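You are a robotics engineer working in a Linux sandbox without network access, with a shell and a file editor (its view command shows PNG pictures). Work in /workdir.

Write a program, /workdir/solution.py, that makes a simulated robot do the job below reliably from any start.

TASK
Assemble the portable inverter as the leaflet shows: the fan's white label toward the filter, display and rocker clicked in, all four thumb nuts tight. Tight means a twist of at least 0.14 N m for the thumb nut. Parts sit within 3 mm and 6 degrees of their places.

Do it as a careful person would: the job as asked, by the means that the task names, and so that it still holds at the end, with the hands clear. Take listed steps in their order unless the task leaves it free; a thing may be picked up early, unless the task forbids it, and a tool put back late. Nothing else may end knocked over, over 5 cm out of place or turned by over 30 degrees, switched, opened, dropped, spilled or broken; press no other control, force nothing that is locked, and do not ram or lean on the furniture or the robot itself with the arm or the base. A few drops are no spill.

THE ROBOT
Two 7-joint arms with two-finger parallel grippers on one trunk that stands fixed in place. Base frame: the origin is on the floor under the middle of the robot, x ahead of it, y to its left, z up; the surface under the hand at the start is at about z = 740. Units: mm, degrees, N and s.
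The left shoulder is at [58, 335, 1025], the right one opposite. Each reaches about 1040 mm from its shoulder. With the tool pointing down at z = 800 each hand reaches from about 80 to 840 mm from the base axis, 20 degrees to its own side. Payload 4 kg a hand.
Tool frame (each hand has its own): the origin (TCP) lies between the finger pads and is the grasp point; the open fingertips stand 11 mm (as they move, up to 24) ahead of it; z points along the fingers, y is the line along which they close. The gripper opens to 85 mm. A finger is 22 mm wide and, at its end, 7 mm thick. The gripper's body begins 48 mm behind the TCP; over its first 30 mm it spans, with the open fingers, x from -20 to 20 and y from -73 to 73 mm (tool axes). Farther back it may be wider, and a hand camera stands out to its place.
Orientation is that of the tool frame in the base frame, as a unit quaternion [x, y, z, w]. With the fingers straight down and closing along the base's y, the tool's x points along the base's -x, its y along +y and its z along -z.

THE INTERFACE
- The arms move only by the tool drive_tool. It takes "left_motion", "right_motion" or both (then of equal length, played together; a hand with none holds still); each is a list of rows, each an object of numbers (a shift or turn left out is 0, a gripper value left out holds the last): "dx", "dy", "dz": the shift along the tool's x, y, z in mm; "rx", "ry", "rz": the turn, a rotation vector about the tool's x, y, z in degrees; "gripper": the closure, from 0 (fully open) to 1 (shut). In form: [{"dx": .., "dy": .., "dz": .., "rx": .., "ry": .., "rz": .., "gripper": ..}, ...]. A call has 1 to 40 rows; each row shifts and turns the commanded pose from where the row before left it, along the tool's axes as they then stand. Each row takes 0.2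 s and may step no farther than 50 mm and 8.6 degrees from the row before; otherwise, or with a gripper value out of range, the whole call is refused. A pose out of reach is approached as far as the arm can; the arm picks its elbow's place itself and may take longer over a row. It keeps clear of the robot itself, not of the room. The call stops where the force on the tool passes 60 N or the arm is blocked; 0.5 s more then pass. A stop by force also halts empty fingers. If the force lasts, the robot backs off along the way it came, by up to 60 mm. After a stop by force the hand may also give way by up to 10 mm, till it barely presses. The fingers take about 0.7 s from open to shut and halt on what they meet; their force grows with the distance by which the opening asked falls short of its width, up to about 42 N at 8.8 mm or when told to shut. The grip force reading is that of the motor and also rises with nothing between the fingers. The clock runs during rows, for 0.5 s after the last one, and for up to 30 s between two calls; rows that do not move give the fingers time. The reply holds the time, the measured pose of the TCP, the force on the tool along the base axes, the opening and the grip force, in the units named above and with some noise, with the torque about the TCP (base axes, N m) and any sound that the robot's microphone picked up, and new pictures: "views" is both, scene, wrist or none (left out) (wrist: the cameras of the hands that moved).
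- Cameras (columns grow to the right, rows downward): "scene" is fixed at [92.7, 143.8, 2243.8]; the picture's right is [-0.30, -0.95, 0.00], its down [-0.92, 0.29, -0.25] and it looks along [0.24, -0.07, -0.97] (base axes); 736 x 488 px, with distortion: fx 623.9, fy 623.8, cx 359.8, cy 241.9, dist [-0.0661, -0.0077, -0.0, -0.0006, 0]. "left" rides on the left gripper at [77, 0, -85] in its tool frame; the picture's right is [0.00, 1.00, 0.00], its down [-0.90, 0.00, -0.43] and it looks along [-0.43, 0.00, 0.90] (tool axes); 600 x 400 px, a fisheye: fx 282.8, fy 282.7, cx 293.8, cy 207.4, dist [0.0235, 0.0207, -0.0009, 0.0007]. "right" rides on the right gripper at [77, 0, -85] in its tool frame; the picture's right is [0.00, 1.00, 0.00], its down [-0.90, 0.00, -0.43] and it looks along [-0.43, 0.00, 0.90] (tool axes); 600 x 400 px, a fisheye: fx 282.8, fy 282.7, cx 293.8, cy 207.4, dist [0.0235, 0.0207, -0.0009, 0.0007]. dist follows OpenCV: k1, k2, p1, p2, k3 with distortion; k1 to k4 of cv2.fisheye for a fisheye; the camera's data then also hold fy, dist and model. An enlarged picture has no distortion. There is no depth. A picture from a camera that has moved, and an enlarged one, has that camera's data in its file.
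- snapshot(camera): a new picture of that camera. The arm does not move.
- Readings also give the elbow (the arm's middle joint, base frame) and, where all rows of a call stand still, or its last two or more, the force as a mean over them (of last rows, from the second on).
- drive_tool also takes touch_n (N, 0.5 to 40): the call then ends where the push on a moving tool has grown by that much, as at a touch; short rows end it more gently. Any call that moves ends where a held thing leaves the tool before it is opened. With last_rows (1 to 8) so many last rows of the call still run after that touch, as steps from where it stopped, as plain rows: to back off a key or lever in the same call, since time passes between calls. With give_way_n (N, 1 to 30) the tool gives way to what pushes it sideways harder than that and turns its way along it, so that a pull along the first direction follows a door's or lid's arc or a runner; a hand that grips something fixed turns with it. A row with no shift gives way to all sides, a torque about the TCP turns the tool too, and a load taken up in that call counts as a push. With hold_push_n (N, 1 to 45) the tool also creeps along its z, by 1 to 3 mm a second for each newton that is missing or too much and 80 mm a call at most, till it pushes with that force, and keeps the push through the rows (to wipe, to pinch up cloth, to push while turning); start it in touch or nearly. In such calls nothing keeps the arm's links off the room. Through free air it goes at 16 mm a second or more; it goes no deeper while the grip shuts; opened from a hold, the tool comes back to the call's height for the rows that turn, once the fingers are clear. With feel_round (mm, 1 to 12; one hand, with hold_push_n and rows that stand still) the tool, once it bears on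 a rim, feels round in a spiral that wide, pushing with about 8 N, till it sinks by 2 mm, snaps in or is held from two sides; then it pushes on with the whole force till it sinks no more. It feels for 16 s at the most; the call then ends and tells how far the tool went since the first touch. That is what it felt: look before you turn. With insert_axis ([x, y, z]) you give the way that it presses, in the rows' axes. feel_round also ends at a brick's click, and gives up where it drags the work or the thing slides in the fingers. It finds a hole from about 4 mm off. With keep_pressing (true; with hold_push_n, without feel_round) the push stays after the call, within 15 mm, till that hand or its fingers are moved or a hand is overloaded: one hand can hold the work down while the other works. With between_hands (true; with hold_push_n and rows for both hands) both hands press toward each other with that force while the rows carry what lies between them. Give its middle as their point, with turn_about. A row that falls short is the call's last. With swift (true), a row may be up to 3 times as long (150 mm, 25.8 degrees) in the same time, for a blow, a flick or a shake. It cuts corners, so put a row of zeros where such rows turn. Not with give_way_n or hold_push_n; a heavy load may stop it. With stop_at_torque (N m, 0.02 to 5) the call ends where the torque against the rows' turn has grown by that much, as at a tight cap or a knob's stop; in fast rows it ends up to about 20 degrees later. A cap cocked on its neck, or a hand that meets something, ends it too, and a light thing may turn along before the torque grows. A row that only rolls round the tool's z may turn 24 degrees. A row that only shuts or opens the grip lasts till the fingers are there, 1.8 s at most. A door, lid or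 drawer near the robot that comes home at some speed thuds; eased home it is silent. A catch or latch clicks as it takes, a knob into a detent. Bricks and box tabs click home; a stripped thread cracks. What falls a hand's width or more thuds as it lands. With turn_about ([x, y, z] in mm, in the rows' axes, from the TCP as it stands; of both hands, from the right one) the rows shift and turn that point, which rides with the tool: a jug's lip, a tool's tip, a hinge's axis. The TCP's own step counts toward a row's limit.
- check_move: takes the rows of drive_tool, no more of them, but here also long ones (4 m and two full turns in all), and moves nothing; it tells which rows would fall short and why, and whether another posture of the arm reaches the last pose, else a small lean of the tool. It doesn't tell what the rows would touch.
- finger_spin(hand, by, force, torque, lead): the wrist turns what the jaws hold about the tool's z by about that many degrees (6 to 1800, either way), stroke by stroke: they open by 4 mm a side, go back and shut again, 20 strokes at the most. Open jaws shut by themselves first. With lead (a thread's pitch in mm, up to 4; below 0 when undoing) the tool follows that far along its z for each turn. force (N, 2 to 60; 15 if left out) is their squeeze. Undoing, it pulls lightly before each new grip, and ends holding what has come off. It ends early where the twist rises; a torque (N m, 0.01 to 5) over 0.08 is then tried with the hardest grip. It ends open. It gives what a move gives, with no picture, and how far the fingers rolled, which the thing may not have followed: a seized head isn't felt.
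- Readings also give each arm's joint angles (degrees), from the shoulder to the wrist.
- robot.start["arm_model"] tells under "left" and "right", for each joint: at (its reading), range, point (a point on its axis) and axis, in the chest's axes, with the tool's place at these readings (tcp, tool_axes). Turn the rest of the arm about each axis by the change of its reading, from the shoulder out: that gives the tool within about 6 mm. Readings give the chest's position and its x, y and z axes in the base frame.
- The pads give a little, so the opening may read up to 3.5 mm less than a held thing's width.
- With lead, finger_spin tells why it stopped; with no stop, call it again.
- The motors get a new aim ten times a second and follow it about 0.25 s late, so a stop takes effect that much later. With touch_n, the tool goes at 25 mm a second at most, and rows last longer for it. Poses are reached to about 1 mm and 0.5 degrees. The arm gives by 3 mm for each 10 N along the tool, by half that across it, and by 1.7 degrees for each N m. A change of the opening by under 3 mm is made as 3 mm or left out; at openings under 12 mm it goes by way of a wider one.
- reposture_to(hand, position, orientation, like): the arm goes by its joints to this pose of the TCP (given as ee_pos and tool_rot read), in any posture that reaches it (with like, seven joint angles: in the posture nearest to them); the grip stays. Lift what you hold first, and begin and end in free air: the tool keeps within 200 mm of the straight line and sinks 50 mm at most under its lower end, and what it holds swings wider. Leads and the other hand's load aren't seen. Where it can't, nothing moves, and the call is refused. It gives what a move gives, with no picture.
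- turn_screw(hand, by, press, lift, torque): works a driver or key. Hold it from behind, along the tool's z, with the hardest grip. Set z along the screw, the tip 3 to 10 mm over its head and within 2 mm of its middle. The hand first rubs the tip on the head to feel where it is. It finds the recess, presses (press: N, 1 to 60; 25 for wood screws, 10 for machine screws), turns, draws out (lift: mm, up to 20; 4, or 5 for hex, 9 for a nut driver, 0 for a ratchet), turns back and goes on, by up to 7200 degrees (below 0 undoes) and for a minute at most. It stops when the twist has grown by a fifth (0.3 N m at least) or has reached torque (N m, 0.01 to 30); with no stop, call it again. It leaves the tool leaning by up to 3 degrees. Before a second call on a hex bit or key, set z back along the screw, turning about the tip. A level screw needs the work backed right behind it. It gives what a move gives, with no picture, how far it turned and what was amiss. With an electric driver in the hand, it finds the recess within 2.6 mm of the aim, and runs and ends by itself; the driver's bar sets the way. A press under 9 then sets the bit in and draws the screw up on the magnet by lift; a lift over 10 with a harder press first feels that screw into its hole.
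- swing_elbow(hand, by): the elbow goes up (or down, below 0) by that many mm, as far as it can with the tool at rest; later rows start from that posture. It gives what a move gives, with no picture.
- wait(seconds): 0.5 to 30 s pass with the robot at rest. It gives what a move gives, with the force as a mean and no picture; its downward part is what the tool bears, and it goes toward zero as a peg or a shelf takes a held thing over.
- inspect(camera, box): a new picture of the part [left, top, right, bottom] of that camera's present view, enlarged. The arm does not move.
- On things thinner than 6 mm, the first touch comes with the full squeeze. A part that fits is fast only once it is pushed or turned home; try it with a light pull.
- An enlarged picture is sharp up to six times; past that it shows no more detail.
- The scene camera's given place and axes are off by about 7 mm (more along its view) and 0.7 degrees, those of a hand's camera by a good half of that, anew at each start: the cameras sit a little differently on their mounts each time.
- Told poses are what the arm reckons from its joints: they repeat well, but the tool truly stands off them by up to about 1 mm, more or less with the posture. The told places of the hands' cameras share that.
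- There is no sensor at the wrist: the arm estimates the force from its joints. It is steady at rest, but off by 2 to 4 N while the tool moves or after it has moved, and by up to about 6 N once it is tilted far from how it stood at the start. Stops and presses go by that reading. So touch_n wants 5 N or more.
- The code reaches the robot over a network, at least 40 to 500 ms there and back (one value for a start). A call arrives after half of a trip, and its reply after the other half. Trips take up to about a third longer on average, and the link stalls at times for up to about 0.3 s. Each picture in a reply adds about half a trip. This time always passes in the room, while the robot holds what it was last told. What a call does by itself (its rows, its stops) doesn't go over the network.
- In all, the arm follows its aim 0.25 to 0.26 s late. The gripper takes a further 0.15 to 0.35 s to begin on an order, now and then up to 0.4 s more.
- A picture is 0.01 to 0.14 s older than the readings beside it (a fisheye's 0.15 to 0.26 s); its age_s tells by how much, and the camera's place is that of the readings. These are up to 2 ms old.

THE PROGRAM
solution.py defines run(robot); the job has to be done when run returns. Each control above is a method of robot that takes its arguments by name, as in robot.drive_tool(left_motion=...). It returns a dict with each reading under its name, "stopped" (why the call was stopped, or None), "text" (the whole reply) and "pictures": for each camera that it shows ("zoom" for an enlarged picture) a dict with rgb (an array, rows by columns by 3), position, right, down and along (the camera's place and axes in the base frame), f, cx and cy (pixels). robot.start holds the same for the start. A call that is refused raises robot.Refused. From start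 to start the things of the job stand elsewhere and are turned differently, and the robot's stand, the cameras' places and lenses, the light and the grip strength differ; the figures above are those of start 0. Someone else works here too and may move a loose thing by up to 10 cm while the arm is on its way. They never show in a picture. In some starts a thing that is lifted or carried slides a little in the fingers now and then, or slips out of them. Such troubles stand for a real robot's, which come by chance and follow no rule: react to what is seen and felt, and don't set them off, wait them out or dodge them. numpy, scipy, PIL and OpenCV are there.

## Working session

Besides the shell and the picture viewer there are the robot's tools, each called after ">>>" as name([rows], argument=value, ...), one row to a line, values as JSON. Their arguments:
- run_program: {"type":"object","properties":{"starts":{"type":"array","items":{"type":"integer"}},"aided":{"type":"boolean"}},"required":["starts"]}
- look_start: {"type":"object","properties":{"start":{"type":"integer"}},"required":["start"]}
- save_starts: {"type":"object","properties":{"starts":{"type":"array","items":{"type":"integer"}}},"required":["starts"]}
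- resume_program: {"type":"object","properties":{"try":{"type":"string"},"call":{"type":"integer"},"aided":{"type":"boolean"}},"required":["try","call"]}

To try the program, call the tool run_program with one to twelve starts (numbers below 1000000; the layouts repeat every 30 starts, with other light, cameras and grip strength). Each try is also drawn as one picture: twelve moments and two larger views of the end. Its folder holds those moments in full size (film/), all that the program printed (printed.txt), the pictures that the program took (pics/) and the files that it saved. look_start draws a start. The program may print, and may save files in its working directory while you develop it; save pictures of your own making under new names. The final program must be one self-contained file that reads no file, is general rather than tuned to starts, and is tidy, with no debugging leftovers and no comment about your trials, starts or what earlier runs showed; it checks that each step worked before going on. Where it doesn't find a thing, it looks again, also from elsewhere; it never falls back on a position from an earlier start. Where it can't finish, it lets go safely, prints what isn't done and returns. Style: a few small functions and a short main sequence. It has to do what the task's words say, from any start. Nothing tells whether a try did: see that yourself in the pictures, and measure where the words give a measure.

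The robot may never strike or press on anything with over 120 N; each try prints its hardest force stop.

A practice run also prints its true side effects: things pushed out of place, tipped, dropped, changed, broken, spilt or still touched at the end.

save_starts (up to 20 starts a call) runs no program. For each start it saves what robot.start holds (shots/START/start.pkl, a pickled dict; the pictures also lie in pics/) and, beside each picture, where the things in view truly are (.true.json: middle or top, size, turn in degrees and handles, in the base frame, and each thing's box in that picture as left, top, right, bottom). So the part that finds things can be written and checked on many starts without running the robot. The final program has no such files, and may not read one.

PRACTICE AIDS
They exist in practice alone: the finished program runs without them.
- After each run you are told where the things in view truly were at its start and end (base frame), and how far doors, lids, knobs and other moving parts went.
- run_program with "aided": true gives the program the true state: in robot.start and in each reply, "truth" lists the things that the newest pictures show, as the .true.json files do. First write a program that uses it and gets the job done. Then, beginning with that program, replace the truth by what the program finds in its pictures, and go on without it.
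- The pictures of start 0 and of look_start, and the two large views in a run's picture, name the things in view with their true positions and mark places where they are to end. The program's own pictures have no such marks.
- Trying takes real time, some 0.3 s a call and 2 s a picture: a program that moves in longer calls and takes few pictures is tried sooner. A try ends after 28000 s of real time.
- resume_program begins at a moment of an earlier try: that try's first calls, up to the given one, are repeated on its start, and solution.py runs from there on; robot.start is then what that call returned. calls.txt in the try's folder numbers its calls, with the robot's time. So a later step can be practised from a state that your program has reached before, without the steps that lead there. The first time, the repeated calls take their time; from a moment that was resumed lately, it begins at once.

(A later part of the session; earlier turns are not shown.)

```bash
cd /workdir && cat src/c_edges* src/d_find*
```

```text
# ---------------------------------------------------------------- fitting shapes to pictures

def camera_pose(picture):
    pose = np.eye(4)
    pose[:3] = np.stack([picture[key] for key in ("right", "down", "along", "position")], 1)
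    return pose


def sample(image, pixels, outside=0):
    flat = np.asarray(pixels, np.float32).reshape(-1, 2)
    padded = np.pad(flat, ((0, 1024 - len(flat) % 1024), (0, 0))).reshape(-1, 1024, 2)
    values = cv2.remap(image, padded, None, cv2.INTER_LINEAR, borderValue=outside)
    return values.reshape(-1, *image.shape[2:])[:len(flat)].reshape(pixels.shape[:-1] + image.shape[2:])


class View:
    """An enlarged picture, with its camera's pose and the tints that the table has in it."""

    def __init__(self, picture, pose, table_tint=None):
        self.focal, self.centre = picture["f"], np.array([picture["cx"], picture["cy"]])
        self.pose, self.table_tint = pose, table_tint
        self.shade = 0.0  # by how much the hand's shadow may darken what it shows
        self.image = cv2.GaussianBlur(np.asarray(picture["rgb"], np.float32), (0, 0), 0.7)
        slopes = np.linalg.norm(self.image[::4, 2:] - self.image[::4, :-2], axis=2) / 2
        self.grain = max(1.5, 2.2 * float(np.percentile(slopes, 40)))
        self.open = np.pad(np.ones_like(self.image[4:-4, 4:-4, 0]), 4)

    def block(self, pose, shape):
        """Marks what the shape hides as out of sight."""
        for corners in apply(pose, shape.corners).reshape(-1, 8, 3):
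            if ((corners - self.eye) @ self.pose[:3, 2]).min() > 1:
                cv2.fillConvexPoly(self.open, cv2.convexHull(self.project(corners).astype(np.int32)), 0)

    @property
    def eye(self):
        return self.pose[:3, 3]

    def tints(self):
        """Brightness, red against blue, and green against both, as logarithms."""
        mix = np.float32([[1 / 3, 1 / 3, 1 / 3], [1, 0, -1], [-0.5, 1, -0.5]])
        return np.log(cv2.GaussianBlur(self.image, (0, 0), 0.8) + 6) @ mix.T

    def distances(self):
        """For eight directions, quarter pixels to the nearest edge that runs that way."""
        dx, dy = cv2.Sobel(self.image, -1, 1, 0), cv2.Sobel(self.image, -1, 0, 1)
        edges = cv2.Canny(dx.astype(np.int16), dy.astype(np.int16), 7 * self.grain, 12 * self.grain, L2gradient=True) > 0
        doubled = np.angle(np.sum((dy[edges] - 1j * dx[edges]) ** 2, axis=1))
        maps = np.ones((8, *edges.shape), np.uint8)
        for sector, blank in enumerate(maps):
            blank[edges] = np.cos(doubled - sector * np.pi / 4) < 0.77
            blank[:] = np.minimum(4 * cv2.distanceTransform(blank, cv2.DIST_L2, 3), 255)
        return maps

    def project(self, points):
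        local = (points - self.eye) @ self.pose[:3, :3]
        return self.centre + self.focal * local[..., :2] / np.maximum(local[..., 2:], 1)

    def sees(self, points, others=()):
        seen = sample(self.open, self.project(points)) > 0.99
        for pose, shape in others:
            seen[seen] = ~hidden(points[seen], self.eye, pose, shape, 0.5)
        return seen


def marks_from(view, shape, pose):
    """Places and directions of the shape's marks, round outlines as this view has them."""
    points, ways = apply(pose, shape.marks[:, :3]), shape.marks[:, 3:6] @ pose[:3, :3].T
    return points + shape.marks[:, 9:] * unit(np.cross(ways, points - view.eye)), ways


def visible_marks(view, shape, pose, others=()):
    points, ways = marks_from(view, shape, pose)
    sights, normals = unit(points - view.eye), shape.marks[:, 6:9] @ pose[:3, :3].T
    end_on = np.abs((sights * ways).sum(1)) > 0.97
    edge_on = np.abs((sights * normals).sum(1)) < 0.25 * normals.any(1)
    seen = view.sees(points, others) & ~end_on & ~edge_on
    seen[seen] = ~hidden(points[seen], view.eye, pose, shape, -0.05)
    return seen


def scan_across(view, points, ways, reach):
    """Slope of the picture across each mark, and pixels across it per mm that it moves."""
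    pixels = view.project(points)
    along = unit(view.project(points + 0.1 * ways) - pixels)
    across = along[:, ::-1] * [-1, 1]
    grid = pixels[:, None] + np.arange(-reach - 1, reach + 2)[:, None] * across[:, None]
    limit = np.array(view.image.shape[1::-1]) - 1
    colours = sum(sample(view.image, np.clip(grid + k * along[:, None], 0, limit)) for k in (-3, -1, 1, 3)) / 4
    slopes = np.linalg.norm(colours[:, 2:] - colours[:, :-2], axis=2) / (2 * view.grain)
    gains = np.stack([((view.project(points + 0.1 * axis) - pixels) * across).sum(1) / 0.1 for axis in np.eye(3)], 1)
    return slopes, gains


def scan(views, shape, pose, pivot, reach, others):
    """Slopes across all marks in sight, and how the six freedoms of the pivot move the marks."""
    slopes, gains = [], []
    for view in views:
        points, ways = marks_from(view, shape, pose)
        seen = visible_marks(view, shape, pose, others)
        slope, gain = scan_across(view, points[seen], ways[seen], reach)
        gain, levers = gain @ pivot[:3, :3], apply(inverse(pivot), points[seen])
        slopes.append(slope)
        gains.append(np.hstack([gain, np.radians(np.cross(levers, gain))]))
    return np.vstack(slopes), np.vstack(gains)


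def nearest_edges(slopes, spread):
    """For each mark, the offset in pixels of the likeliest edge and how clear that edge is."""
    left, middle, right = slopes[:, :-2], slopes[:, 1:-1], slopes[:, 2:]
    clear = np.where((middle >= left) & (middle > right), middle ** 2 / (1 + middle ** 2), 0)
    offsets = np.arange(middle.shape[1]) - middle.shape[1] // 2 + np.clip(
        (right - left) / (2 * np.maximum(2 * middle - left - right, 1e-6)), -0.5, 0.5)
    best = (clear * middle ** 0.25 * np.exp(-0.5 * (offsets / spread) ** 2)).argmax(1)
    rows = np.arange(len(best))
    return offsets[rows, best], clear[rows, best]


def moved(pose, pivot, step):
    return pivot @ shift(*step[:3]) @ turn(*step[3:]) @ inverse(pivot) @ pose


def middle_of(shape, pose):
    return shift(*apply(pose, shape.middle))


@dataclass
class Fit:
    pose: np.ndarray
    support: float  # share of the marks in sight that lie on an edge of the picture

    def __gt__(self, other):
        return self.support > other.support


def refine(views, shape, pose, spans, others, pivot, step):
    """Draws the shape from that step onto the nearest edges, and weakly back to the pose."""
    loose = np.flatnonzero(spans)
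    pull = np.diag((3 / np.take(spans, loose)) ** 2)
    for spread in (4, 3, 2, 1.5, 1, 1):
        slopes, gains = scan(views, shape, moved(pose, pivot, step), pivot @ shift(*step[:3]), int(2 * spread) + 2, others)
        if len(slopes) < 12:
            return Fit(pose, 0.0)
        offsets, clear = nearest_edges(slopes, spread)
        gains, change = gains[:, loose], np.zeros(len(loose))
        for _ in range(4):
            weighted = gains.T * clear ** 2 / (1 + ((offsets - gains @ change) / (0.7 * spread)) ** 2) ** 2
            change = np.linalg.solve(weighted @ gains + pull + 0.3 * np.eye(len(loose)), weighted @ offsets - pull @ step[loose])
        step = step + change @ np.eye(6)[loose]
    hits = clear * np.exp(-0.5 * ((offsets - gains @ change) / 1.2) ** 2)
    return Fit(moved(pose, pivot, step), float(hits.sum() / (len(hits) + 5)))


def edge_distances(view, points, ways):
    """For marks at many poses, the pixels to the nearest edge that runs their way."""
    pixels = view.project(points)
    along = view.project(points + ways) - pixels
    sector = np.rint(np.arctan2(along[..., 1], along[..., 0]) * (8 / np.pi)).astype(int) % 8
    column, row = np.clip(pixels + 0.5, 0, np.array(view.open.shape[::-1]) - 1).astype(int).transpose(2, 0, 1)
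    return view.distances[sector, row, column] / np.float32(4)


def snap(views, shape, pose, spans, others, pivot):
    """The step within the spans that puts most marks on edges."""
    random, sights = np.random.default_rng(0), []
    for view in views:
        chosen = random.permutation(np.flatnonzero(visible_marks(view, shape, pose, others)))[:180 // len(views)]
        points, ways = marks_from(view, shape, pose)
        sights.append((view, apply(inverse(pivot), points[chosen]), ways[chosen] @ pivot[:3, :3]))
    reach = max(view.focal / math.dist(view.eye, pivot[:3, 3]) for view in views) * (
        max(spans[:3]) + math.radians(max(spans[3:])) * shape.radius / 2)
    slides = np.hstack([pose[:3, :3].T @ pivot[:3, :3], np.zeros((3, 3))]) * spans  # long edges leave these ways loose
    steps = random.uniform(-1, 1, (2500, 6)) * spans
    steps[0] = 0
    for blur in np.geomspace(max(reach / 7, 2), 1.2, 7):
        turns = Rotation.from_rotvec(-steps[:, 3:], degrees=True).as_matrix() @ pivot[:3, :3].T
        distances = np.hstack([edge_distances(view, points @ turns + apply(pivot, steps[:, None, :3]), ways @ turns)
                               for view, points, ways in sights])
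        best = steps[np.argsort(-np.sum(1 / (1 + distances / blur), axis=1), kind="stable")[:30]]
        nudged = np.repeat(best, 20, 0) + random.normal(size=(600, 6)) * spans * 0.7 * blur / reach
        slid = best[random.integers(5, size=150)] + random.uniform(-1, 1, (150, 1)) * np.tile(slides, (50, 1))
        steps = np.clip(np.vstack([best, nudged, slid]), -np.array(spans), spans)
    return steps[0]


def fit(views, shape, pose, spans, others=(), pivot=None):
    """Finds the shape within spans of shifts along and turns about a pivot's axes, or its middle's."""
    task = views, shape, pose, spans, others, middle_of(shape, pose) if pivot is None else pivot
    near, far = refine(*task, np.zeros(6)), refine(*task, snap(*task))
    found = far if far.support > near.support + 0.015 else near
    spin = heading(found.pose[:3, 0] @ pose[:3, :3]) * shape.round
    return Fit(found.pose @ turn(z=-spin), found.support)


def flat(mm, degrees):
    return mm, mm, 0, 0, 0, degrees


def free(mm, degrees):
    return mm, mm, mm, degrees, degrees, degrees


def mount_error(pad_views, tool, views, shape, guess):
    """How a hand's camera is off its told place, judged by the pads and by a thing on the table."""
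    def freed(some_views, some_shape, pose):
        return refine(some_views, some_shape, pose, free(99, 99), (), middle_of(some_shape, pose), np.zeros(6))

    def pose_of(values):
        return shift(*values[:3]) @ turn(*values[3:6])

    def miss(view, error, marks, true_pose, seen_pose):
        told_pose = view.pose @ inverse(view.pose @ error) @ true_pose
        return (view.project(apply(told_pose, marks)) - view.project(apply(seen_pose, marks))).ravel() / view.focal

    def misses(values):
        error, pose = pose_of(values), guess @ shift(*values[6:8]) @ turn(z=values[8])
        return np.hstack([miss(pad_views[0], error, pads.marks[:, :3], tool, seen_pads.pose) / 2,
                          *(miss(view, error, shape.marks[::8, :3], pose, found.pose) for view, found in zip(views, seen))])

    pads, pads_pose = pad_shape(), tool
    for mm in (13, 6, 3):
        pads_pose = fit(pad_views, pads, pads_pose, (mm, mm, 13, 0, 0, 1.5)).pose
    seen_pads = freed(pad_views, pads, pads_pose)
    seen = [freed([view], shape, fit([view], shape, guess, (20, 20, 10, 0, 0, 3)).pose) for view in views]
    result = optimize.least_squares(misses, np.zeros(9))
    mount_error.info=[round(f.support,2) for f in [seen_pads,*seen]],np.round(result.fun.std()*1000,2)  #DEV
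    if min(found.support for found in [seen_pads, *seen]) < 0.25 or result.fun.std() > 0.002:
        raise Trouble("the camera's place is not clear")
    return pose_of(result.x)


# ---------------------------------------------------------------- finding things

ANY = (-9, 9)
NEUTRAL = ((-0.5, -0.12), (-0.12, 0.01))
COLOURS = {  # ranges of the three tints, less those of the table
    "table": ((-0.75, 0.45), (-0.09, 0.13), (-0.045, 0.045)),
    "pale": ((-0.55, 9), (-0.5, -0.1), (-0.12, 0.0)),
    "grey": ((-0.55, 0.3), (-0.5, -0.22), (-0.12, 0.0)),
    "dull": ((-9, 0.15), *NEUTRAL),
    "mesh": ((-9, 0.6), *NEUTRAL),
    "dark": ((-9, -0.35), (-0.55, -0.05), (-0.14, 0.04)),
    "shade": ((-9, -0.15), ANY, ANY),
    "black": ((-9, -0.7), ANY, ANY),
    "label": ((-0.6, 9), ANY, ANY),
    "blue": (ANY, (-9, -0.6), ANY),
    "mint": ((-0.4, 9), (-0.36, -0.12), (-0.015, 0.16)),
    "green": (ANY, (-0.9, 0.0), (0.04, 9)),
    "yellow": (ANY, (0.25, 9), (0.08, 9)),
    "red": (ANY, (0.0, 9), (-9, -0.16)),
}
CELL = 3.0
GRID = np.stack(np.meshgrid(np.arange(200, 1000, CELL), np.arange(-720, 780, CELL), indexing="ij"), -1)


def looks(view, colour, pixels):
    """From 0 to 1, how well these pixels match a colour."""
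    tints = sample(view.tints, pixels) - view.table_tint
    low, high = np.float32(COLOURS[colour]).T
    low[0] -= view.shade
    inside = np.clip(0.5 + np.minimum(tints - low, high - tints) / np.float32([0.25, 0.06, 0.03]), 0, 1)
    return inside[..., 0] * inside[..., 1] * inside[..., 2]


def table_tint(views):
    """The tints of the bare table, the commonest warm colour in the views."""
    tints = np.vstack([view.tints[::5, ::5].reshape(-1, 3) for view in views])
    tints = tints[(tints[:, 0] > 4) & (np.abs(tints[:, 1] - 0.25) < 0.45) & (np.abs(tints[:, 2]) < 0.15)]
    warm = tints[:, 1] > np.percentile(tints[:, 1], 85) - 0.07
    return np.median(tints[warm], axis=0)


def first_hits(shape, pose, starts, ends):
    """For rays that meet the shape: which rays, where, and on what colour."""
    shares = entries(apply(inverse(pose), starts), apply(inverse(pose), ends), shape.boxes)
    hit = np.isfinite(shares.min(1))
    points = (starts + (ends - starts) * np.where(hit, shares.min(1), 0)[:, None])[hit]
    return hit, points, np.array(shape.colours)[shares.argmin(1)[hit]]


def likeness(views, shape, pose, others=()):
    """From 0 to 1, how well the views show the shape's colours at this pose."""
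    steps = np.linspace(-shape.radius, shape.radius, 36)
    fan_out = np.stack(np.meshgrid(steps, steps), -1).reshape(-1, 2)
    matches = {}
    for view in views:
        ends = apply(pose, shape.middle) + fan_out @ view.pose[:3, :2].T
        _, points, colours = first_hits(shape, pose, view.eye, ends)
        seen = view.sees(points, others)
        for colour in set(colours[seen]) - {""}:
            matches.setdefault(colour, []).extend(looks(view, colour, view.project(points[seen & (colours == colour)])))
    weights = [min(len(values), 15) * len(values) ** 0.25 for values in matches.values()]
    logs = [math.log(0.05 + 0.95 * np.mean(values)) for values in matches.values()]
    return math.exp(np.average(logs, weights=weights)) if matches else 0.0


def top_pattern(shape, rest):
    """Weighted (point, colour) samples of a lying shape and the table round it, as seen from above."""
    steps, pitch = np.linspace(-shape.radius - 9, shape.radius + 9, 90, retstep=True)
    plane = np.stack(np.meshgrid(steps, steps, TABLE_Z), -1).reshape(-1, 3)
    hit, points, colours = first_hits(shape, shape.lying(rest), plane + (0, 0, 300), plane)
    outside = ndimage.distance_transform_edt(~hit.reshape(90, 90)).ravel() * pitch
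    groups = {colour: points[colours == colour] for colour in sorted(set(colours) - {""})}
    shares = {colour: len(group) ** 0.3 for colour, group in groups.items()}
    groups["table"], shares["table"] = plane[(outside > 4) & (outside < 9)], 0.7 * sum(shares.values())
    pattern = []
    for colour, group in groups.items():
        chosen = np.random.default_rng(0).permutation(group)[:30]
        pattern += [(point, colour, shares[colour] / sum(shares.values()) / len(chosen)) for point in chosen]
    return pattern


class Survey:
    """Views of the table, laid out as maps of how much each cell looks like a colour at a height."""

    def __init__(self, views):
        self.views = views
        self.bare = self.layer("table", TABLE_Z)[0]

    def layer(self, colour, z):
        """The best and the mean match over the views that show each cell."""
        points = np.dstack([GRID, np.full(GRID.shape[:2], z)])
        best, total, count = np.zeros((3, *GRID.shape[:2]), np.float32)
        for view in self.views:
            pixels = view.project(points)
            seen = sample(view.open, pixels)
            match = seen * looks(view, colour, pixels)
            best, total, count = np.maximum(best, match), total + match, count + seen
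        return best, total / np.maximum(count, 1)

    def guesses(self, shape, rest, taken, barred, count=5):
        """The likeliest poses for the shape lying that way, outside the cells that are taken or barred."""
        border = int(shape.radius * 1.5 / CELL) + 6

        @functools.cache
        def layer(colour, z):
            match = self.bare if colour == "table" else sum(self.layer(colour, z)) / 2 * (1 - 0.7 * self.bare)
            return np.pad(np.where(taken, np.float32(0.6 * (colour == "table")), match * ~barred), border)

        pattern, (rows, columns) = top_pattern(shape, rest), self.bare.shape
        scores, yaws = np.zeros((2, rows, columns), np.float32)
        for yaw in np.linspace(0, 360, 4 * int(4 + shape.radius / 9), endpoint=False):
            score, turned = np.zeros_like(scores), turn(z=yaw)
            for point, colour, weight in pattern:
                i, j = np.rint(apply(turned, point)[:2] / CELL).astype(int) + border
                score += np.float32(weight) * layer(colour, 8 * round(point[2] / 8))[i:i + rows, j:j + columns]
            yaws[score > scores] = yaw
            scores = np.maximum(scores, score)
        scores[ndimage.maximum_filter(barred, 5)] = 0
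        for _ in range(count):
            peak = np.unravel_index(scores.argmax(), scores.shape)
            if scores[peak] > 0.5:
                yield shape.lying(rest, *GRID[peak], yaws[peak])
            scores[np.linalg.norm(GRID - GRID[peak], axis=2) < 20] = 0


def on_open_table(views, shape, pose, others):
    """From 0 to 1, how much of what is seen just round the shape is bare table."""
    centre, size, angle = cv2.minAreaRect(np.float32(apply(pose, shape.corners)[:, :2]))
    outline = np.insert(cv2.boxPoints((centre, np.add(size, 14).tolist(), angle)), 2, TABLE_Z, axis=1)
    points = np.linspace(outline, np.roll(outline, 1, 0), 10, endpoint=False).reshape(-1, 3)
    matches = [looks(view, "table", view.project(points[view.sees(points, [*others, (pose, shape)])])) for view in views]
    return np.mean(np.hstack([*matches, np.ones(8)]))


def best_views(views, shape, pose, count=3):
    """The views that show most of the shape, the nearer ones first."""
    corners = apply(pose, shape.corners)
    merits = [view.sees(corners).mean() ** 2 / math.dist(view.eye, corners.mean(0)) for view in views]
    return [views[i] for i in np.argsort(merits)[::-1][:count] if merits[i] > 0] or views[:1]


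def recognise(views, shape, pose, spans, others=()):
    """Fits the shape near a pose, either way round; the support also counts the colours on and round it."""
    views, fits = best_views(views, shape, pose), []
    about = [moved(pose, middle_of(shape, pose), (0, 0, 0, 0, 0, 180))] * (len(shape.symmetries) == 1)
    for guess in (pose, *([pose @ twin for twin in shape.twins] or about)):
        found = fit(views, shape, guess, spans, others)
        setting = min(1.0, 0.25 + on_open_table(views, shape, found.pose, others))
        fits.append(Fit(found.pose, found.support * likeness(views, shape, found.pose, others) * setting))
    return fits[-1] if fits[-1].support > fits[0].support + 0.1 * shape.round else fits[0]


def footprint(pairs, grown=0):
    """The cells under these (pose, shape) pairs."""
    cells = np.zeros(GRID.shape[:2], np.uint8)
    for pose, shape in pairs:
        corners = (apply(pose, shape.corners)[:, :2] - GRID[0, 0]) / CELL
        cv2.fillConvexPoly(cells, cv2.convexHull(np.rint(corners[:, ::-1]).astype(np.int32)), 1)
    return ndimage.maximum_filter(cells, 2 * round(grown / CELL) + 1) > 0


def oddness(view, shape, others, ground):
    """A quarter-size map, near 1 where the shape's colours show unexplained and near -1 where it can't be."""
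    pixels = np.stack(np.meshgrid(*(np.arange(0, size, 4) for size in view.open.shape[::-1])), -1)
    rays = np.insert((pixels - view.centre) / view.focal, 2, 1, axis=2).reshape(-1, 3) @ view.pose[:3, :3].T
    ends = view.eye + rays * (TABLE_Z - view.eye[2]) / np.minimum(rays[:, 2:], -0.01)
    match = {colour: looks(view, colour, pixels).ravel() for colour in COLOURS} | {"": np.ones(len(ends))}
    known = 1 - sample(np.float32(ground), (ends[:, 1::-1] - GRID[0, 0, ::-1]) / CELL)
    for pose, other in others:
        hit, _, colours = first_hits(other, pose, view.eye, ends)
        for colour in set(colours):
            which = np.flatnonzero(hit)[colours == colour]
            known[which] = np.maximum(known[which], match[colour][which])
    alike = np.max([match[colour] for colour in set(shape.colours)], axis=0) * (1 - match["table"])
    known, alike = ndimage.maximum_filter(known.reshape(pixels.shape[:2]), 3), alike.reshape(pixels.shape[:2])
    return np.float32(alike * (1 - known) - (1 - alike) * (1 - 0.7 * known)) * view.open[::4, ::4]


class Oddities:
    """What views show that may be a missing shape, however it has fallen."""

    def __init__(self, views, shape, others, table):
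        ground = ndimage.binary_erosion(ndimage.binary_fill_holes(table), iterations=2)
        self.shape, self.maps = shape, [(view, oddness(view, shape, others, ground)) for view in views]
        self.inland = ndimage.binary_erosion(ground, iterations=8)

    def spots(self, count):
        """The likeliest places of its middle."""
        points = np.array([np.insert(GRID, 2, TABLE_Z + z, axis=2) for z in range(6, 120, 12)])
        total = sum(sample(odd, view.project(points) / 4) for view, odd in self.maps)
        seen = sum(sample(view.open, view.project(points)) for view, _ in self.maps)
        blur = np.median(np.ptp(self.shape.corners, 0)) / 5 / CELL
        scores = ndimage.gaussian_filter(np.maximum(total / (seen + 1), 0) * self.inland, (0, blur, blur))
        for _ in range(count):
            spot = points[np.unravel_index(scores.argmax(), scores.shape)]
            Oddities.score = scores.max()  #DEV
            if scores.max() > 0.12:
                yield spot
            scores[:, np.linalg.norm(GRID - spot[:2], axis=2) < self.shape.radius + 30] = 0

    def poses(self, spot, count=20):
        """Different poses near a spot at which its outline covers most of what is odd."""
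        random, hull = np.random.default_rng(0), spatial.ConvexHull(self.shape.corners - self.shape.middle)
        triangles = hull.points[hull.simplices]
        areas = np.cumsum(np.linalg.norm(np.cross(*np.diff(triangles, axis=1).transpose(1, 0, 2)), axis=1))
        chosen = np.searchsorted(areas / areas[-1], np.linspace(0, 1, 160))
        points = np.einsum("ij,ijk->ik", random.dirichlet((1, 1, 1), 160), triangles[chosen])

        def cover(middles, turns):
            back = turns.inv().as_matrix()
            placed, normals = points @ back + middles[:, None], hull.equations[chosen, :3] @ back
            return sum((sample(odd, view.project(placed) / 4) * np.maximum(normals @ unit(view.eye - spot), 0)).sum(1)
                       for view, odd in self.maps) - np.maximum(TABLE_Z - placed[..., 2], 0).sum(1)

        middles, turns = np.tile(spot, (3000, 1)), Rotation.random(3000, 0)
        best = np.argsort(-cover(middles, turns))[:150]
        for size in np.geomspace(0.25, 0.03, 14):
            nudges = random.normal(size=(2, 150, 20, 3)) * size * (np.arange(20) > 0)[:, None]
            middles = np.repeat(middles[best], 20, 0) + nudges[0].reshape(-1, 3) * self.shape.radius / 2
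            turns = Rotation.from_rotvec(nudges[1].reshape(-1, 3)) * turns[np.repeat(best, 20)]
            covers = cover(middles, turns)
            best = covers.reshape(150, 20).argmax(1) + 20 * np.arange(150)
        poses = []
        for i in best[np.argsort(-covers[best])]:
            pose = shift(*middles[i]) @ turn(*turns[i].as_rotvec(degrees=True)) @ shift(*-self.shape.middle)
            if all(apart(pose @ same, other)[1] > 20 for other in poses for same in self.shape.symmetries):
                poses.append(pose)
        return poses[:count]
```

```bash
cd /workdir && cat src/e_arm*; cat dev/hook.py; cat dev/mkres.sh; cat dev/dsum.sh; cat dev/lg.sh; cat /tmp/t2.py
```

```text
# ---------------------------------------------------------------- the arms

UPPER_ARM, FOREARM, WRIST_TO_TCP = 421.0, 314.5, 309.5
DOWN = turn(y=180)
GIVE = 0.3  # mm that an arm yields for each newton
LOST = "left the tool"
WIDE_BOX = [124, 0, 464, 340]
PAD_BOXES = [[115, 225, 255, 365], [335, 225, 475, 365]]


def rows_between(start, end, step):
    distance, angle = apart(start, end)
    count = max(1, math.ceil(distance / step), math.ceil(angle / min(6, step)))
    spin = rotation_of(inverse(start) @ end) / count
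    shifts = [(end - start)[:3, 3] @ (start @ turn(*spin * i))[:3, :3] / count for i in range(count)]
    return [dict(zip(("dx", "dy", "dz", "rx", "ry", "rz"), map(float, (*part, *spin)))) for part in shifts]


class Arm:
    def __init__(self, robot, side, sign, clicks):
        self.robot, self.side, self.clicks = robot, side, clicks
        self.sign, self.signs = sign, np.array([-sign, 1, sign, 1, sign, 1, sign])
        self.shoulder = np.array([60.0, 330 * sign, 1025])
        self.load = self.grip = self.hold = None  # the thing in the hand, and its pose there
        self.read(robot.start)
        self.aim = self.parking = self.pose
        self.lens = robot.start["pictures"][side]
        self.mount = inverse(self.pose) @ camera_pose(self.lens)
        self.mount_error, self.table_tint = np.eye(4), None

    def read(self, reply):
        self.pose = shift(*reply[f"{self.side}_ee_pos"])
        self.pose[:3, :3] = Rotation.from_quat(reply[f"{self.side}_tool_rot"]).as_matrix()
        self.opening = min(85.0, max(0.0, reply[f"{self.side}_opening"]))
        self.joints = np.array(reply[f"{self.side}_joint angles"])
        if self.load:
            self.load.pose = self.pose @ self.hold

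    def call(self, control, **arguments):
        reply = getattr(self.robot, control)(**arguments)
        self.read(reply)
        self.clicks += [sound for sound in ("snap", "click") if sound in str(reply.get("heard"))]
        if reply["stopped"] or control in ("reposture_to", "finger_spin"):
            self.aim = self.pose
        if self.load and (LOST in (reply["stopped"] or "") or self.opening < 0.5):
            thing, self.load = self.load, None
            thing.lose()
            raise Trouble(f"the {thing.name} slipped from the fingers")
        return reply

    def posture(self, pose):
        """Joint angles for a pose with the elbow straight over the arm's line, or None."""
        reach = apply(pose, (0, 0, -WRIST_TO_TCP)) - self.shoulder
        length = math.hypot(*reach)
        if not 300 < length < 729 or reach[0] < 130:
            return None
        swing = heading(reach)
        lift = arccos(reach[2] / length) - arccos((UPPER_ARM ** 2 + length ** 2 - FOREARM ** 2) / (2 * UPPER_ARM * length))
        elbow = arccos((length ** 2 - UPPER_ARM ** 2 - FOREARM ** 2) / (2 * UPPER_ARM * FOREARM))
        hand = turn(y=-lift - elbow) @ turn(z=-swing) @ pose
        for way in SIDES:
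            twist, bend = heading(way * hand[:, 2]), way * arccos(hand[2, 2])
            roll = -heading(way * hand[2])
            if abs(twist) < 135 and abs(bend) < 112 and abs(roll) < 168:
                return self.signs * (swing, lift, 0, elbow, twist, bend, roll)
        return None

    def pose_at(self, joints):
        pose = shift(*self.shoulder)
        lengths = 0, 0, UPPER_ARM, FOREARM, 0, 0, WRIST_TO_TCP
        for axis, angle, length in zip("zyzyzyz", self.signs * joints, lengths):
            pose = pose @ turn(**{axis: angle}) @ shift(z=length)
        return pose @ turn(z=180)

    def strain(self, *poses):
        """A cost that grows near the joints' limits; inf if the wrist would have to flip between the poses."""
        postures = [self.posture(pose) for pose in poses]
        if any(joints is None for joints in postures) or np.ptp(postures, 0).max() > 70:
            return math.inf
        _, _, _, elbow, twist, bend, roll = np.abs(postures).T
        excesses = [35 - elbow, elbow - 115, (twist - 70) / 3, 25 - bend, bend - 100, (roll - 140) / 2]
        return np.maximum(0, excesses).sum(0).max() / 6

    def bodies(self, pose=None):
        """The hand and its load as (pose, shape) pairs."""
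        pose = self.pose if pose is None else pose
        return [(pose, hand_shape(round(self.opening)))] + ([(pose @ self.hold, self.load.shape)] if self.load else [])

    def drive(self, rows, **options):
        return self.call("drive_tool", **{f"{self.side}_motion": rows}, **options)

    def feel_to(self, pose, step=3.0, touch=8.0):
        """Goes straight to a pose; tells why it stopped short, if it did."""
        rows = rows_between(self.aim, pose, step)
        for first in range(0, len(rows), 40):
            stopped = self.drive(rows[first:first + 40], **({"touch_n": touch} if touch else {}))["stopped"]
            if stopped:
                return stopped
        self.aim = pose
        return None

    def move_to(self, pose, step=25.0):
        """Goes straight to a pose in free air, making up for what a push before took from the way."""
        for _ in range(3):
            stopped = self.feel_to(pose, step, touch=None)
            if stopped and LOST not in stopped:
                raise Trouble(f"the {self.side} arm was {stopped}")
            if apart(self.pose, pose)[0] < 3:
                return
            self.aim = self.pose
        raise Trouble(f"the {self.side} arm falls short")

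    def push_down(self, force, **options):
        reply = self.drive([{}] * 8, hold_push_n=force, insert_axis=(-self.aim[2, :3]).tolist(), **options)
        self.aim = self.pose if reply["stopped"] else shift(z=-GIVE * force) @ self.pose

    def swing_to(self, pose, halvings=2):
        """Goes to a pose by the joints, in two halves where the robot finds no way."""
        joints, orientation = self.posture(pose), Rotation.from_matrix(pose[:3, :3]).as_quat()
        if joints is None:
            raise Trouble(f"the {self.side} arm falls short")
        try:
            stopped = self.call("reposture_to", hand=self.side, position=pose[:3, 3].tolist(),
                                orientation=orientation.tolist(), like=joints.tolist())["stopped"]
        except self.robot.Refused:
            if not halvings:
                raise
            self.swing_to(self.pose_at((self.joints + joints) / 2 * (1, 1, 0, 1, 1, 1, 1)), halvings - 1)
            self.swing_to(pose, halvings - 1)
            return
        if stopped:
            raise Trouble(f"the {self.side} arm was stopped: {stopped}")
        self.aim = pose

    def open_to(self, opening):
        if abs(min(opening, 85) - self.opening) > 1.5:
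            self.drive([{"gripper": float(np.clip(1 - opening / 85, 0, 1))}])

    def inspect(self, box, with_fingers=False):
        self.call("wait", seconds=0.5)
        picture = self.robot.inspect(camera=self.side, box=box)["pictures"]["zoom"]
        view = View(picture, camera_pose(picture) @ self.mount_error, self.table_tint)
        if not with_fingers:
            view.block(self.pose, finger_shape(round(self.opening)))
        return view

    def view(self, point, radius):
        """An enlarged picture of what lies round a point."""
        local = apply(inverse(self.pose @ self.mount @ self.mount_error), point)
        angle = math.atan2(math.hypot(*local[:2]), local[2])
        centre = (self.lens["cx"], self.lens["cy"]) + self.lens["f"] * angle * unit(local[:2])
        half = int(np.clip(self.lens["f"] * math.atan(radius / math.hypot(*local)), 45, 170))
        column, row = np.clip(centre, half, np.subtract((600, 400), half)).astype(int).tolist()
        view = self.inspect([column - half, row - half, column + half, row + half])
        view.shade = 0.5 * (math.hypot(*local) < 200)
        return view

    def camera_at(self, place, yaw, slant):
        """The pose that puts the camera at a place, looking that far off straight down."""
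        pitch = arccos(self.mount[2, 2]) - slant
        return shift(*place) @ turn(z=yaw) @ DOWN @ turn(y=pitch) @ shift(*-self.mount[:3, 3])




# ======================= DEV HOOKS
import sys, os, time, pickle, traceback, re
np.set_printoptions(precision=2, suppress=True, linewidth=200)
def V6(T): return np.r_[T[:3,3], rotation_of(T)]
class Dev: n=0; t=0; bench=None; k=0; truth={}; close=[]; drawn={}
class Spy:
    def __init__(s, robot): s.r=robot; s.start=robot.start; s.Refused=robot.Refused
    def __getattr__(s, name):
        def call(**k):
            r=getattr(s.r,name)(**k); Dev.n+=1; Dev.t=r.get('time_s',Dev.t)
            h=k.get('hand') or ('left' if 'left_motion' in k else 'right' if 'right_motion' in k else None)
            extra=' | '.join(l for l in r['text'].split('\n') if l and not re.match(r'(time_s|left_|right_|chest|\w+ joints allow)',l))
            if 'heard' in r['text']: print('HEARD',repr(r.get('heard')),[x for x in r if not x.startswith(('left','right'))])
            if h:
                rows=k.get(h+'_motion'); o={a:b for a,b in k.items() if not a.endswith('motion') and a not in('hand','position','orientation','like')}
                print(f"  #{Dev.n} t={Dev.t} {name[:6]} {h[0]} {len(rows) if rows else ''} {o or ''} p={r[h+'_ee_pos']} F={r[h+'_contact_force']} op={r[h+'_opening']}/{r[h+'_grasp_force']}", np.round(r[h+'_joint angles']).astype(int) if name[0] in 'rf' else '', 'STOP '+r['stopped'] if r['stopped'] else '', extra[:300])
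            elif name=='wait' and 'sound' in r['text']: print('  wait',extra[:200])
            return r
        return call
def overlay(view,items,g=0.7,others=()):
    im=np.ascontiguousarray((255*(view.image[...,::-1]/255)**g).astype('u1'))
    for k,(pose,shape) in enumerate(items):
        P,W=marks_from(view,shape,pose); s=visible_marks(view,shape,pose,others)
        a=view.project(P[s]); t=unit(view.project(P[s]+0.1*W[s])-a)
        for u,v in zip(a,t): cv2.line(im,tuple(((u-2.5*v)*16).astype(int)),tuple(((u+2.5*v)*16).astype(int)),[(0,0,255),(0,255,0),(255,0,255),(0,255,255)][k%4],1,cv2.LINE_AA,4)
    return np.ascontiguousarray(im[::-1,::-1])
def wrap(owner,name):
    def deco(f):
        if owner is None: old=globals()[name]; globals()[name]=lambda *a,**k:f(old,*a,**k)
        else: old=getattr(owner,name); setattr(owner,name,lambda *a,**k:f(old,*a,**k))
    return deco
@wrap(Arm,'inspect')
def _(old,arm,*a,**k):
    v=old(arm,*a,**k); v.n=Dev.n
    with open('views.pkl','ab') as f: pickle.dump(dict(n=Dev.n,side=arm.side,pose=v.pose,f=v.focal,c=v.centre,tint=v.table_tint,tool=arm.pose,opening=arm.opening,err=arm.mount_error,box=a[0]),f)
    return v
@wrap(None,'fit')
def _(old,views,shape,pose,spans,others=(),pivot=None):
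    f=old(views,shape,pose,spans,others,pivot); who=sys._getframe(2).f_code.co_name
    if who not in('recognise','mount_error','<listcomp>'):
        name=next((t.name for t in Dev.bench.things if t.shape is shape),'?'); m=shift(*shape.middle)
        print(f"  FIT {who} {name} v{[v.n for v in views]} s={f.support:.2f} c={likeness(views,shape,f.pose,others):.2f} n={[int(visible_marks(v,shape,f.pose,others).sum()) for v in views]} d={V6(inverse(pose@m)@f.pose@m)}")
        for v in views: 
            if f.support>Dev.drawn.get((v.n,name),-1): Dev.drawn[v.n,name]=f.support; cv2.imwrite(f'ov/{v.n:03d}_{name}.jpg',overlay(v,[(f.pose,shape)],others=others))
        with open('fits.pkl','ab') as o: pickle.dump(dict(name=name,views=[(v.n,v.pose,np.packbits(v.open>0)) for v in views],pose=pose,spans=spans,who=who,pivot=pivot,found=f.pose,others=[(p,s.boxes) for p,s in others]),o)
    return f
@wrap(Bench,'check')
def _(old,b,thing,views,pose,*a):
    f=old(b,thing,views,pose,*a); print(f"   check {thing.name} {apply(f.pose,thing.shape.middle).round()} {f.support:.2f}"); return f
@wrap(Bench,'hunt')
def _(old,b,thing,views):
    print('HUNT',thing.name,Dev.n); pickle.dump(state(b),open(f'hunt_{Dev.n}.pkl','wb')); p=old(b,thing,views); print('HUNTED',thing.name,None if p is None else (apply(p,thing.shape.middle).round(),p[2,:3])); 
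    for v in Dev.close: cv2.imwrite(f'ov/{v.n:03d}_hunt.jpg',overlay(v,[] if p is None else [(p,thing.shape)]))
    Dev.close.clear(); return p
@wrap(Bench,'close_views')
def _(old,b,arm,point):
    print('CLOSE',arm.side,point,Dev.n); v=old(b,arm,point); Dev.close+=v*int(arm.mount_error[:3,3].any()); return v
@wrap(None,'mount_error')
def _(old,*a):
    try: e=old(*a); print('MOUNT',V6(e)); return e
    finally: print('MOUNTINFO',getattr(mount_error,'info',None))
@wrap(Bench,'__init__')
def _(old,b,robot): old(b,robot); Dev.bench=b
@wrap(Bench,'identify')
def _(old,b,views):
    old(b,views)
    print('SURVEY',Dev.n,'wall',b.wall_y,[(t.name,None if t.pose is None else t.centre.round().astype(int).tolist()) for t in b.things])
    for v in views: cv2.imwrite(f'ov/{v.n:03d}_survey.jpg',overlay(v,b.pairs()))
def state(b):
    return dict(things=[(t.name,t.pose) for t in b.things],bare=b.open_table,wall=b.wall_y,room=b.room[0][1].boxes,arms=[dict(mount_error=a.mount_error,table_tint=a.table_tint,parking=a.parking,aim=a.aim,mount=a.mount,joints=a.joints,lens={k:a.lens[k] for k in('f','cx','cy')}) for a in b.arms])
@wrap(None,'mount')
def _(old,b,seat):
    i=[s is seat for s in SEATS].index(True)
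    print(f'== STEP {i} {seat.name} call={Dev.n} t={Dev.t} real={time.time()-Dev.t0:.0f} cpu={time.process_time():.0f}')
    pickle.dump(state(b),open(f'state_{Dev.n}.pkl','wb')); return old(b,seat)
@wrap(None,'pick_up')
def _(old,b,thing,take):
    T=thing.pose@take.tool
    print(f'TAKE {thing.name} {take.arm.side} w={take.grip.width} tilt={arccos(-T[2,2]):.0f} cost={take.cost:.1f} lean={take.lean} grip={V6(take.grip.pose)}'); return old(b,thing,take)
@wrap(None,'seat_error')
def _(old,b,arm,thing,place):
    e=old(b,arm,thing,place); print(f'ERROR {thing.name} {e[0]:.2f} {e[1]:.2f}'); return e
@wrap(None,'lower')
def _(old,b,arm,seat,place):
    ok=old(b,arm,seat,place); print(f'HEIGHT {seat.name} {ok}',V6(inverse(b.chassis.pose@place)@arm.load.pose),'hold',V6(arm.grip.pose@arm.hold)); return ok
@wrap(None,'stand_clear')
def _(old,b):
    if sys.exc_info()[0]: print('WHERE',' > '.join(f.name for f in traceback.extract_tb(sys.exc_info()[2]) if f.name not in('_','<lambda>')))
    return old(b)
@wrap(None,'run')
def _(old,robot):
    out=sys.stdout; sys.stdout=open('log.txt','w',buffering=1); os.makedirs('ov',exist_ok=True); Dev.t0=time.time(); cv2.setNumThreads(1)
    try: old(Spy(robot))
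    except Exception: traceback.print_exc(file=sys.stdout); print(traceback.format_exc()[-60:],file=out)
    print(f'== END call={Dev.n} t={Dev.t} real={time.time()-Dev.t0:.0f} cpu={time.process_time():.0f}')
#!/bin/sh
# mkres.sh RUN CALL [STEPS] : build that resumes from a saved state
cd /workdir; cat dev/fast.py > /tmp/r.py; cat >> /tmp/r.py <<X
exec(open('/workdir/dev/resume.py').read())
@main
def _(robot):
    b,k=resumed(robot,'/workdir/runs/$1/state_$2.pkl')
    for seat in SEATS[k:k+${3:-99}]:
        if not persist(b,lambda:mount(b,seat)): break
    stand_clear(b)
X
./build.sh dev /tmp/r.py
for d in /workdir/runs/$1; do echo "## $(basename $d)"; grep -E '^(DROP|HUNTED|TAKE|Trouble|== END|Not done|Traceback|[A-Za-z]*Error)' $d/log.txt | sed -E -e 's/^TAKE ([a-z]+) (.)[a-z]+ w=([0-9]+)[.0-9]* tilt=([0-9]+) cost=[0-9.]+ lean=(-?[0-9]+).*/\1[\2\3 t\4 l\5]/' -e 's/ l0\]/]/' -e 's/array//g' -e 's/^DROP ([a-z]+) ([0-9.]+).*/\n DROP \1 \2/' -e '/was let fall/d' -e 's/HUNTED/H/' -e 's/Trouble: /!/' -e 's/[()]//g' -e 's/\.,/,/g' -e 's/, +/,/g' -e 's/\[ +/[/g' | tr '\n' ' ' | sed 's/  DROP/\n DROP/g'; echo; done
#!/bin/sh
# lg.sh RUN 'start pattern' ['end pattern'] : compact log; ALL=1 keeps plain moves
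f=$(ls -d /workdir/runs/$1 | head -1)/log.txt
awk "/$2/,/${3:-NEVERMATCH}/" $f | grep -v '^   ' | grep -v '^  File' | grep -v 'FIT side_view' | { [ -n "$ALL" ] && cat || grep -v '^  #.* drive_ . [0-9]*  p=.*op=[0-9.]*/[0-9.]*   $'; } | sed -e "s/, 'insert_axis': \[[^]]*\]//" -e 's/; the commanded pose.*//' -e "s/{'touch_n': \([0-9.]*\)}/T\1/" -e 's/np.float64//g' -e 's/\(\.[0-9][0-9]\)[0-9]*/\1/g' -e 's/  */ /g' | cut -c1-${W:-220}
import sys; a=sys.argv[1:]; sys.argv=['x','none']
exec(open('/workdir/dev/t_plan.py').read())
R=Fake(); b=_B(R); k=restore(b,pickle.load(open(rundir(a[0])+f'/state_{a[1]}.pkl','rb'))); R.bind(b)
mount(b,SEATS[k])
```

```bash
cd /workdir && ls runs | tail -8; sh dev/dsum.sh '033*' | cut -c1-900
```

```text
031_start227
032_start216
033_start242
033_start243
033_start244
033_start245
033_start248
033_start249
## 033_start242
rail[r16 t0] rail[l16 t0] fan[r20 t0] 
 DROP fan 0.77 H fan [424,-188,770.],[0,0,1.] fan[r20 t0] filter[r3 t0] 
 DROP filter 0.34 H filter [593,-305,777.],[0,0,1.] filter[r3 t0] board[l51 t0] 
 DROP board 0.35 H board [425,269,764.],[0,0,1.] board[l51 t0] outlet[r2 t0] !the outlet slipped from the fingers H outlet [590,-253,785.],[0,0,1.] outlet[r2 t0] 
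 DROP outlet 0.32 H outlet [590,-254,785.],[0,0,1.] outlet[r2 t0] louvre[r14 t38] cover[l15 t0] !the cover slipped from the fingers H cover [603,276,794.],[0,0,1.] cover[l15 t0] display[r31 t0] rocker[r31 t0] !the rocker slipped from the fingers H rocker [624,-454,751.],[0,0,1.] rocker[r24 t0] nut[r22 t0] 
 DROP nut 0.79 H nut [637,-87,748.],[0.32,0.51,0.8 ] nut[r22 t24] nut[r22 t0] nut[l22 t0] nut[r22 t0] nut[r22 t0] == END call=1008 t=1902.9 real=2332 cpu=211 
## 033_start243
rail[r16 t0] rail[r16 t0] fan[r20 t15] 
 DROP fan 0.77 H fan [329,-105,770.],[0,0,1.] fan[r20 t0] filter[r3 t0] 
 DROP filter 0.34 H filter [396,-370,749.],[0.98,-0.16,-0.1 ] H nut [371,-388,746.],[0,0,1.] filter[r60 t26] !the filter does not sit in its place !the filter slipped from the fingers H filter [588,-220,742.],[-1,0,0.] filter[r60 t45] !the filter does not sit in its place !GAVE UP board[l51 t15] 
 DROP board 0.35 H board [357,147,764.],[0,0,1.] board[l51 t15] !the board slipped from the fingers H board [355,148,764.],[0,0,1.] board[l51 t15] outlet[r2 t0] !the outlet is not where it should be H chassis None H outlet [480,-265,785.],[0,0,1.] H chassis None H outlet [480,-265,785.],[0,0,1.] !the chassis is not in sight H chassis None H chassis [569,-129,829.],[-0.34,0.21,-0.92] H outlet [479,-265,785.],[0,0,1.] !no hand gets at the outlet and its place H chassis [530,-59,786.],[0,0,1.] outlet[r2 t15] !the outlet is not where it should be !GAVE UP Not done: outlet,louvre,cover,display,rocker,nut,nut,nut,nut == END call=953 t=2490.2 real=4089 cpu=615 
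## 033_start244
rail[l16 t0] rail[l16 t0] fan[r20 t0] 
 DROP fan 0.77 H fan [586,-130,776.],[-0.  ,-1.  ,-0.01] !no hand gets at the fan and its place !no hand gets at the fan and its place !no hand gets at the fan and its place !GAVE UP filter[r3 t0] 
 DROP filter 0.34 H filter [596,-203,777.],[0,0,1.] filter[r3 t0] board[l51 t0] 
 DROP board 0.35 H board [420,409,764.],[0,0,1.] board[l51 t0] outlet[l2 t15] 
 DROP outlet 0.32 H outlet [595,-152,785.],[0,0,1.] outlet[l2 t15] louvre[r58 t1] louvre[r58 t30] cover[l15 t0] display[l31 t0] rocker[l31 t0] 
 DROP rocker 0.6 H chassis [583,85,797.],[0,0,1.] H rocker [539,68,836.],[0.96,0.  ,0.3 ] rocker[l31 t28] rocker[l31 t0] nut[r22 t0] 
 DROP nut 0.18 H nut [685,-231,746.],[0,0,1.] nut[r22 t0] nut[l22 t0] nut[r22 t0] nut[r22 t15] nut[l22 t0] == END call=983 t=1849.9 real=2364 cpu=260 
## 033_start245
rail[l16 t0] rail[l16 t0] fan[r20 t0] 
 DROP fan 0.77 H fan [576,-83,771.],[-0.52,0.  ,-0.85] fan[r60 t1] filter[r3 t0] 
 DROP filter 0.34 H filter [798,-154,771.],[-0.01,-0.  ,-1.  ] filter[r3 t15] board[l51 t0] 
 DROP board 0.35 H board [455,314,764.],[0,0,1.] board[l51 t0] !something is in the way of the board H board [455,314,764.],[0,0,1.] board[l51 t0] outlet[l2 t15] 
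 DROP outlet 0.32 H outlet [633,-107,785.],[0,0,1.] outlet[l2 t15] louvre[r58 t2] louvre[r58 t30] cover[l15 t0] display[l31 t0] rocker[l31 t0] 
 DROP rocker 0.6 H rocker [515,146,751.],[0,0,-1.] rocker[l24 t0] !the rocker is not where it should be H rocker [515,146,751.],[0,0,-1.] rocker[l24 t0] !the rocker is not where it should be H rocker [515,146,751.],[0,0,-1.] rocker[l24 t0] !the rocker is not where it should be !GAVE UP nut[r22 t0] 
 DROP nut 0.18 H rocker [514,146,751.],[0,0,-1.] H nut [721,-103,746.],[0,0,1.] nut[r22 t0] nut[r22 t0] nut[r22 t0] nut[r22 t15] nut[l22 t0] == END call=1077 t=2304.9 real=2730 cpu=265 
## 033_start248
rail[l16 t0] rail[l16 t0] fan[l20 t0] 
 DROP fan 0.77 H fan [468,-9,750.],[-1,0,0.] fan[r60 t30 l-4] !the fan lies another way than it seemed H nut [482,-99,746.],[0,0,1.] fan[r60 t30] !the fan is not where it should be fan[r60 t10] !the fan is not where it should be !GAVE UP filter[r3 t15] 
 DROP filter 0.34 H filter [632,-160,777.],[0,0,1.] H fan [427,6,750.],[-1,-0,0.] filter[r3 t15] !the filter is not where it should be H filter [651,-157,788.],[-0.  ,0.64,-0.76] filter[r3 t10] board[l51 t0] !the board is not where it should be H board [477,474,764.],[0,0,1.] board[l51 t0] 
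 DROP board 0.35 H board [469,476,764.],[0,0,1.] board[l51 t0] !the board slipped from the fingers H board [461,480,764.],[0,0,1.] board[l51 t0] outlet[r2 t0] 
 DROP outlet 0.32 H outlet [631,-108,785.],[0,0,1.] outlet[r2 t0] louvre[r58 t0] louvre[l58 t45] cover[l15 t0] !the cover slipped from the fingers H cover [651,459,794.],[0,0,1.] cover[l15 t0] display[r31 t0] rocker[r24 t15] 
 DROP rocker 0.6 H rocker [553,-46,751.],[0,0,1.] H nut [809,-199,746.],[0,0,1.] rocker[l31 t17 l8] rocker[l31 t0] nut[l22 t0] 
 DROP nut 0.18 H nut [481,-99,746.],[0,0,1.] nut[l22 t0] nut[r22 t0] nut[r22 t0] nut[l22 t0] nut[r22 t15] nut[r22 t0] == END call=1226 t=2623.4 real=3147 cpu=415 
## 033_start249
H board [504,354,764.],[0,0,1.] rail[l16 t0] rail[l16 t0] !the rail is not where it should be H rail [460,-175,749.],[0,0,1.] rail[r16 t15] fan[l20 t0] 
 DROP fan 0.77 H fan [547,-103,770.],[0,0,1.] fan[l20 t0] filter[r3 t15] 
 DROP filter 0.34 H filter [692,-215,777.],[0,0,1.] filter[r3 t15] filter[l3 t18] filter[l3 t18] board[l51 t15] 
 DROP board 0.35 H board [511,354,764.],[0,0,1.] board[l51 t15] outlet[r2 t0] 
 DROP outlet 0.32 H outlet [698,-163,802.],[-0.05,0.21,0.98] outlet[r2 t13] louvre[r58 t0] louvre[l58 t45] cover[l15 t0] display[r31 t0] rocker[r31 t0] 
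 DROP rocker 0.6 H rocker [592,-117,751.],[0,0,-1.] rocker[r31 t16 l-4] !it found no way there; nothing moved rocker[r24 t0] !it found no way there; nothing moved rocker[r24 t0] !it found no way there; nothing moved !GAVE UP nut[l22 t0] 
 DROP nut 0.18 H nut [520,17,743.],[-0.11,0.04,0.99] !no hand gets at the nut and its place !no hand gets at the nut and its place !no hand gets at the nut and its place !GAVE UP Not done: nut,nut,nut,nut == END call=1021 t=1905.8 real=2410 cpu=253 
```

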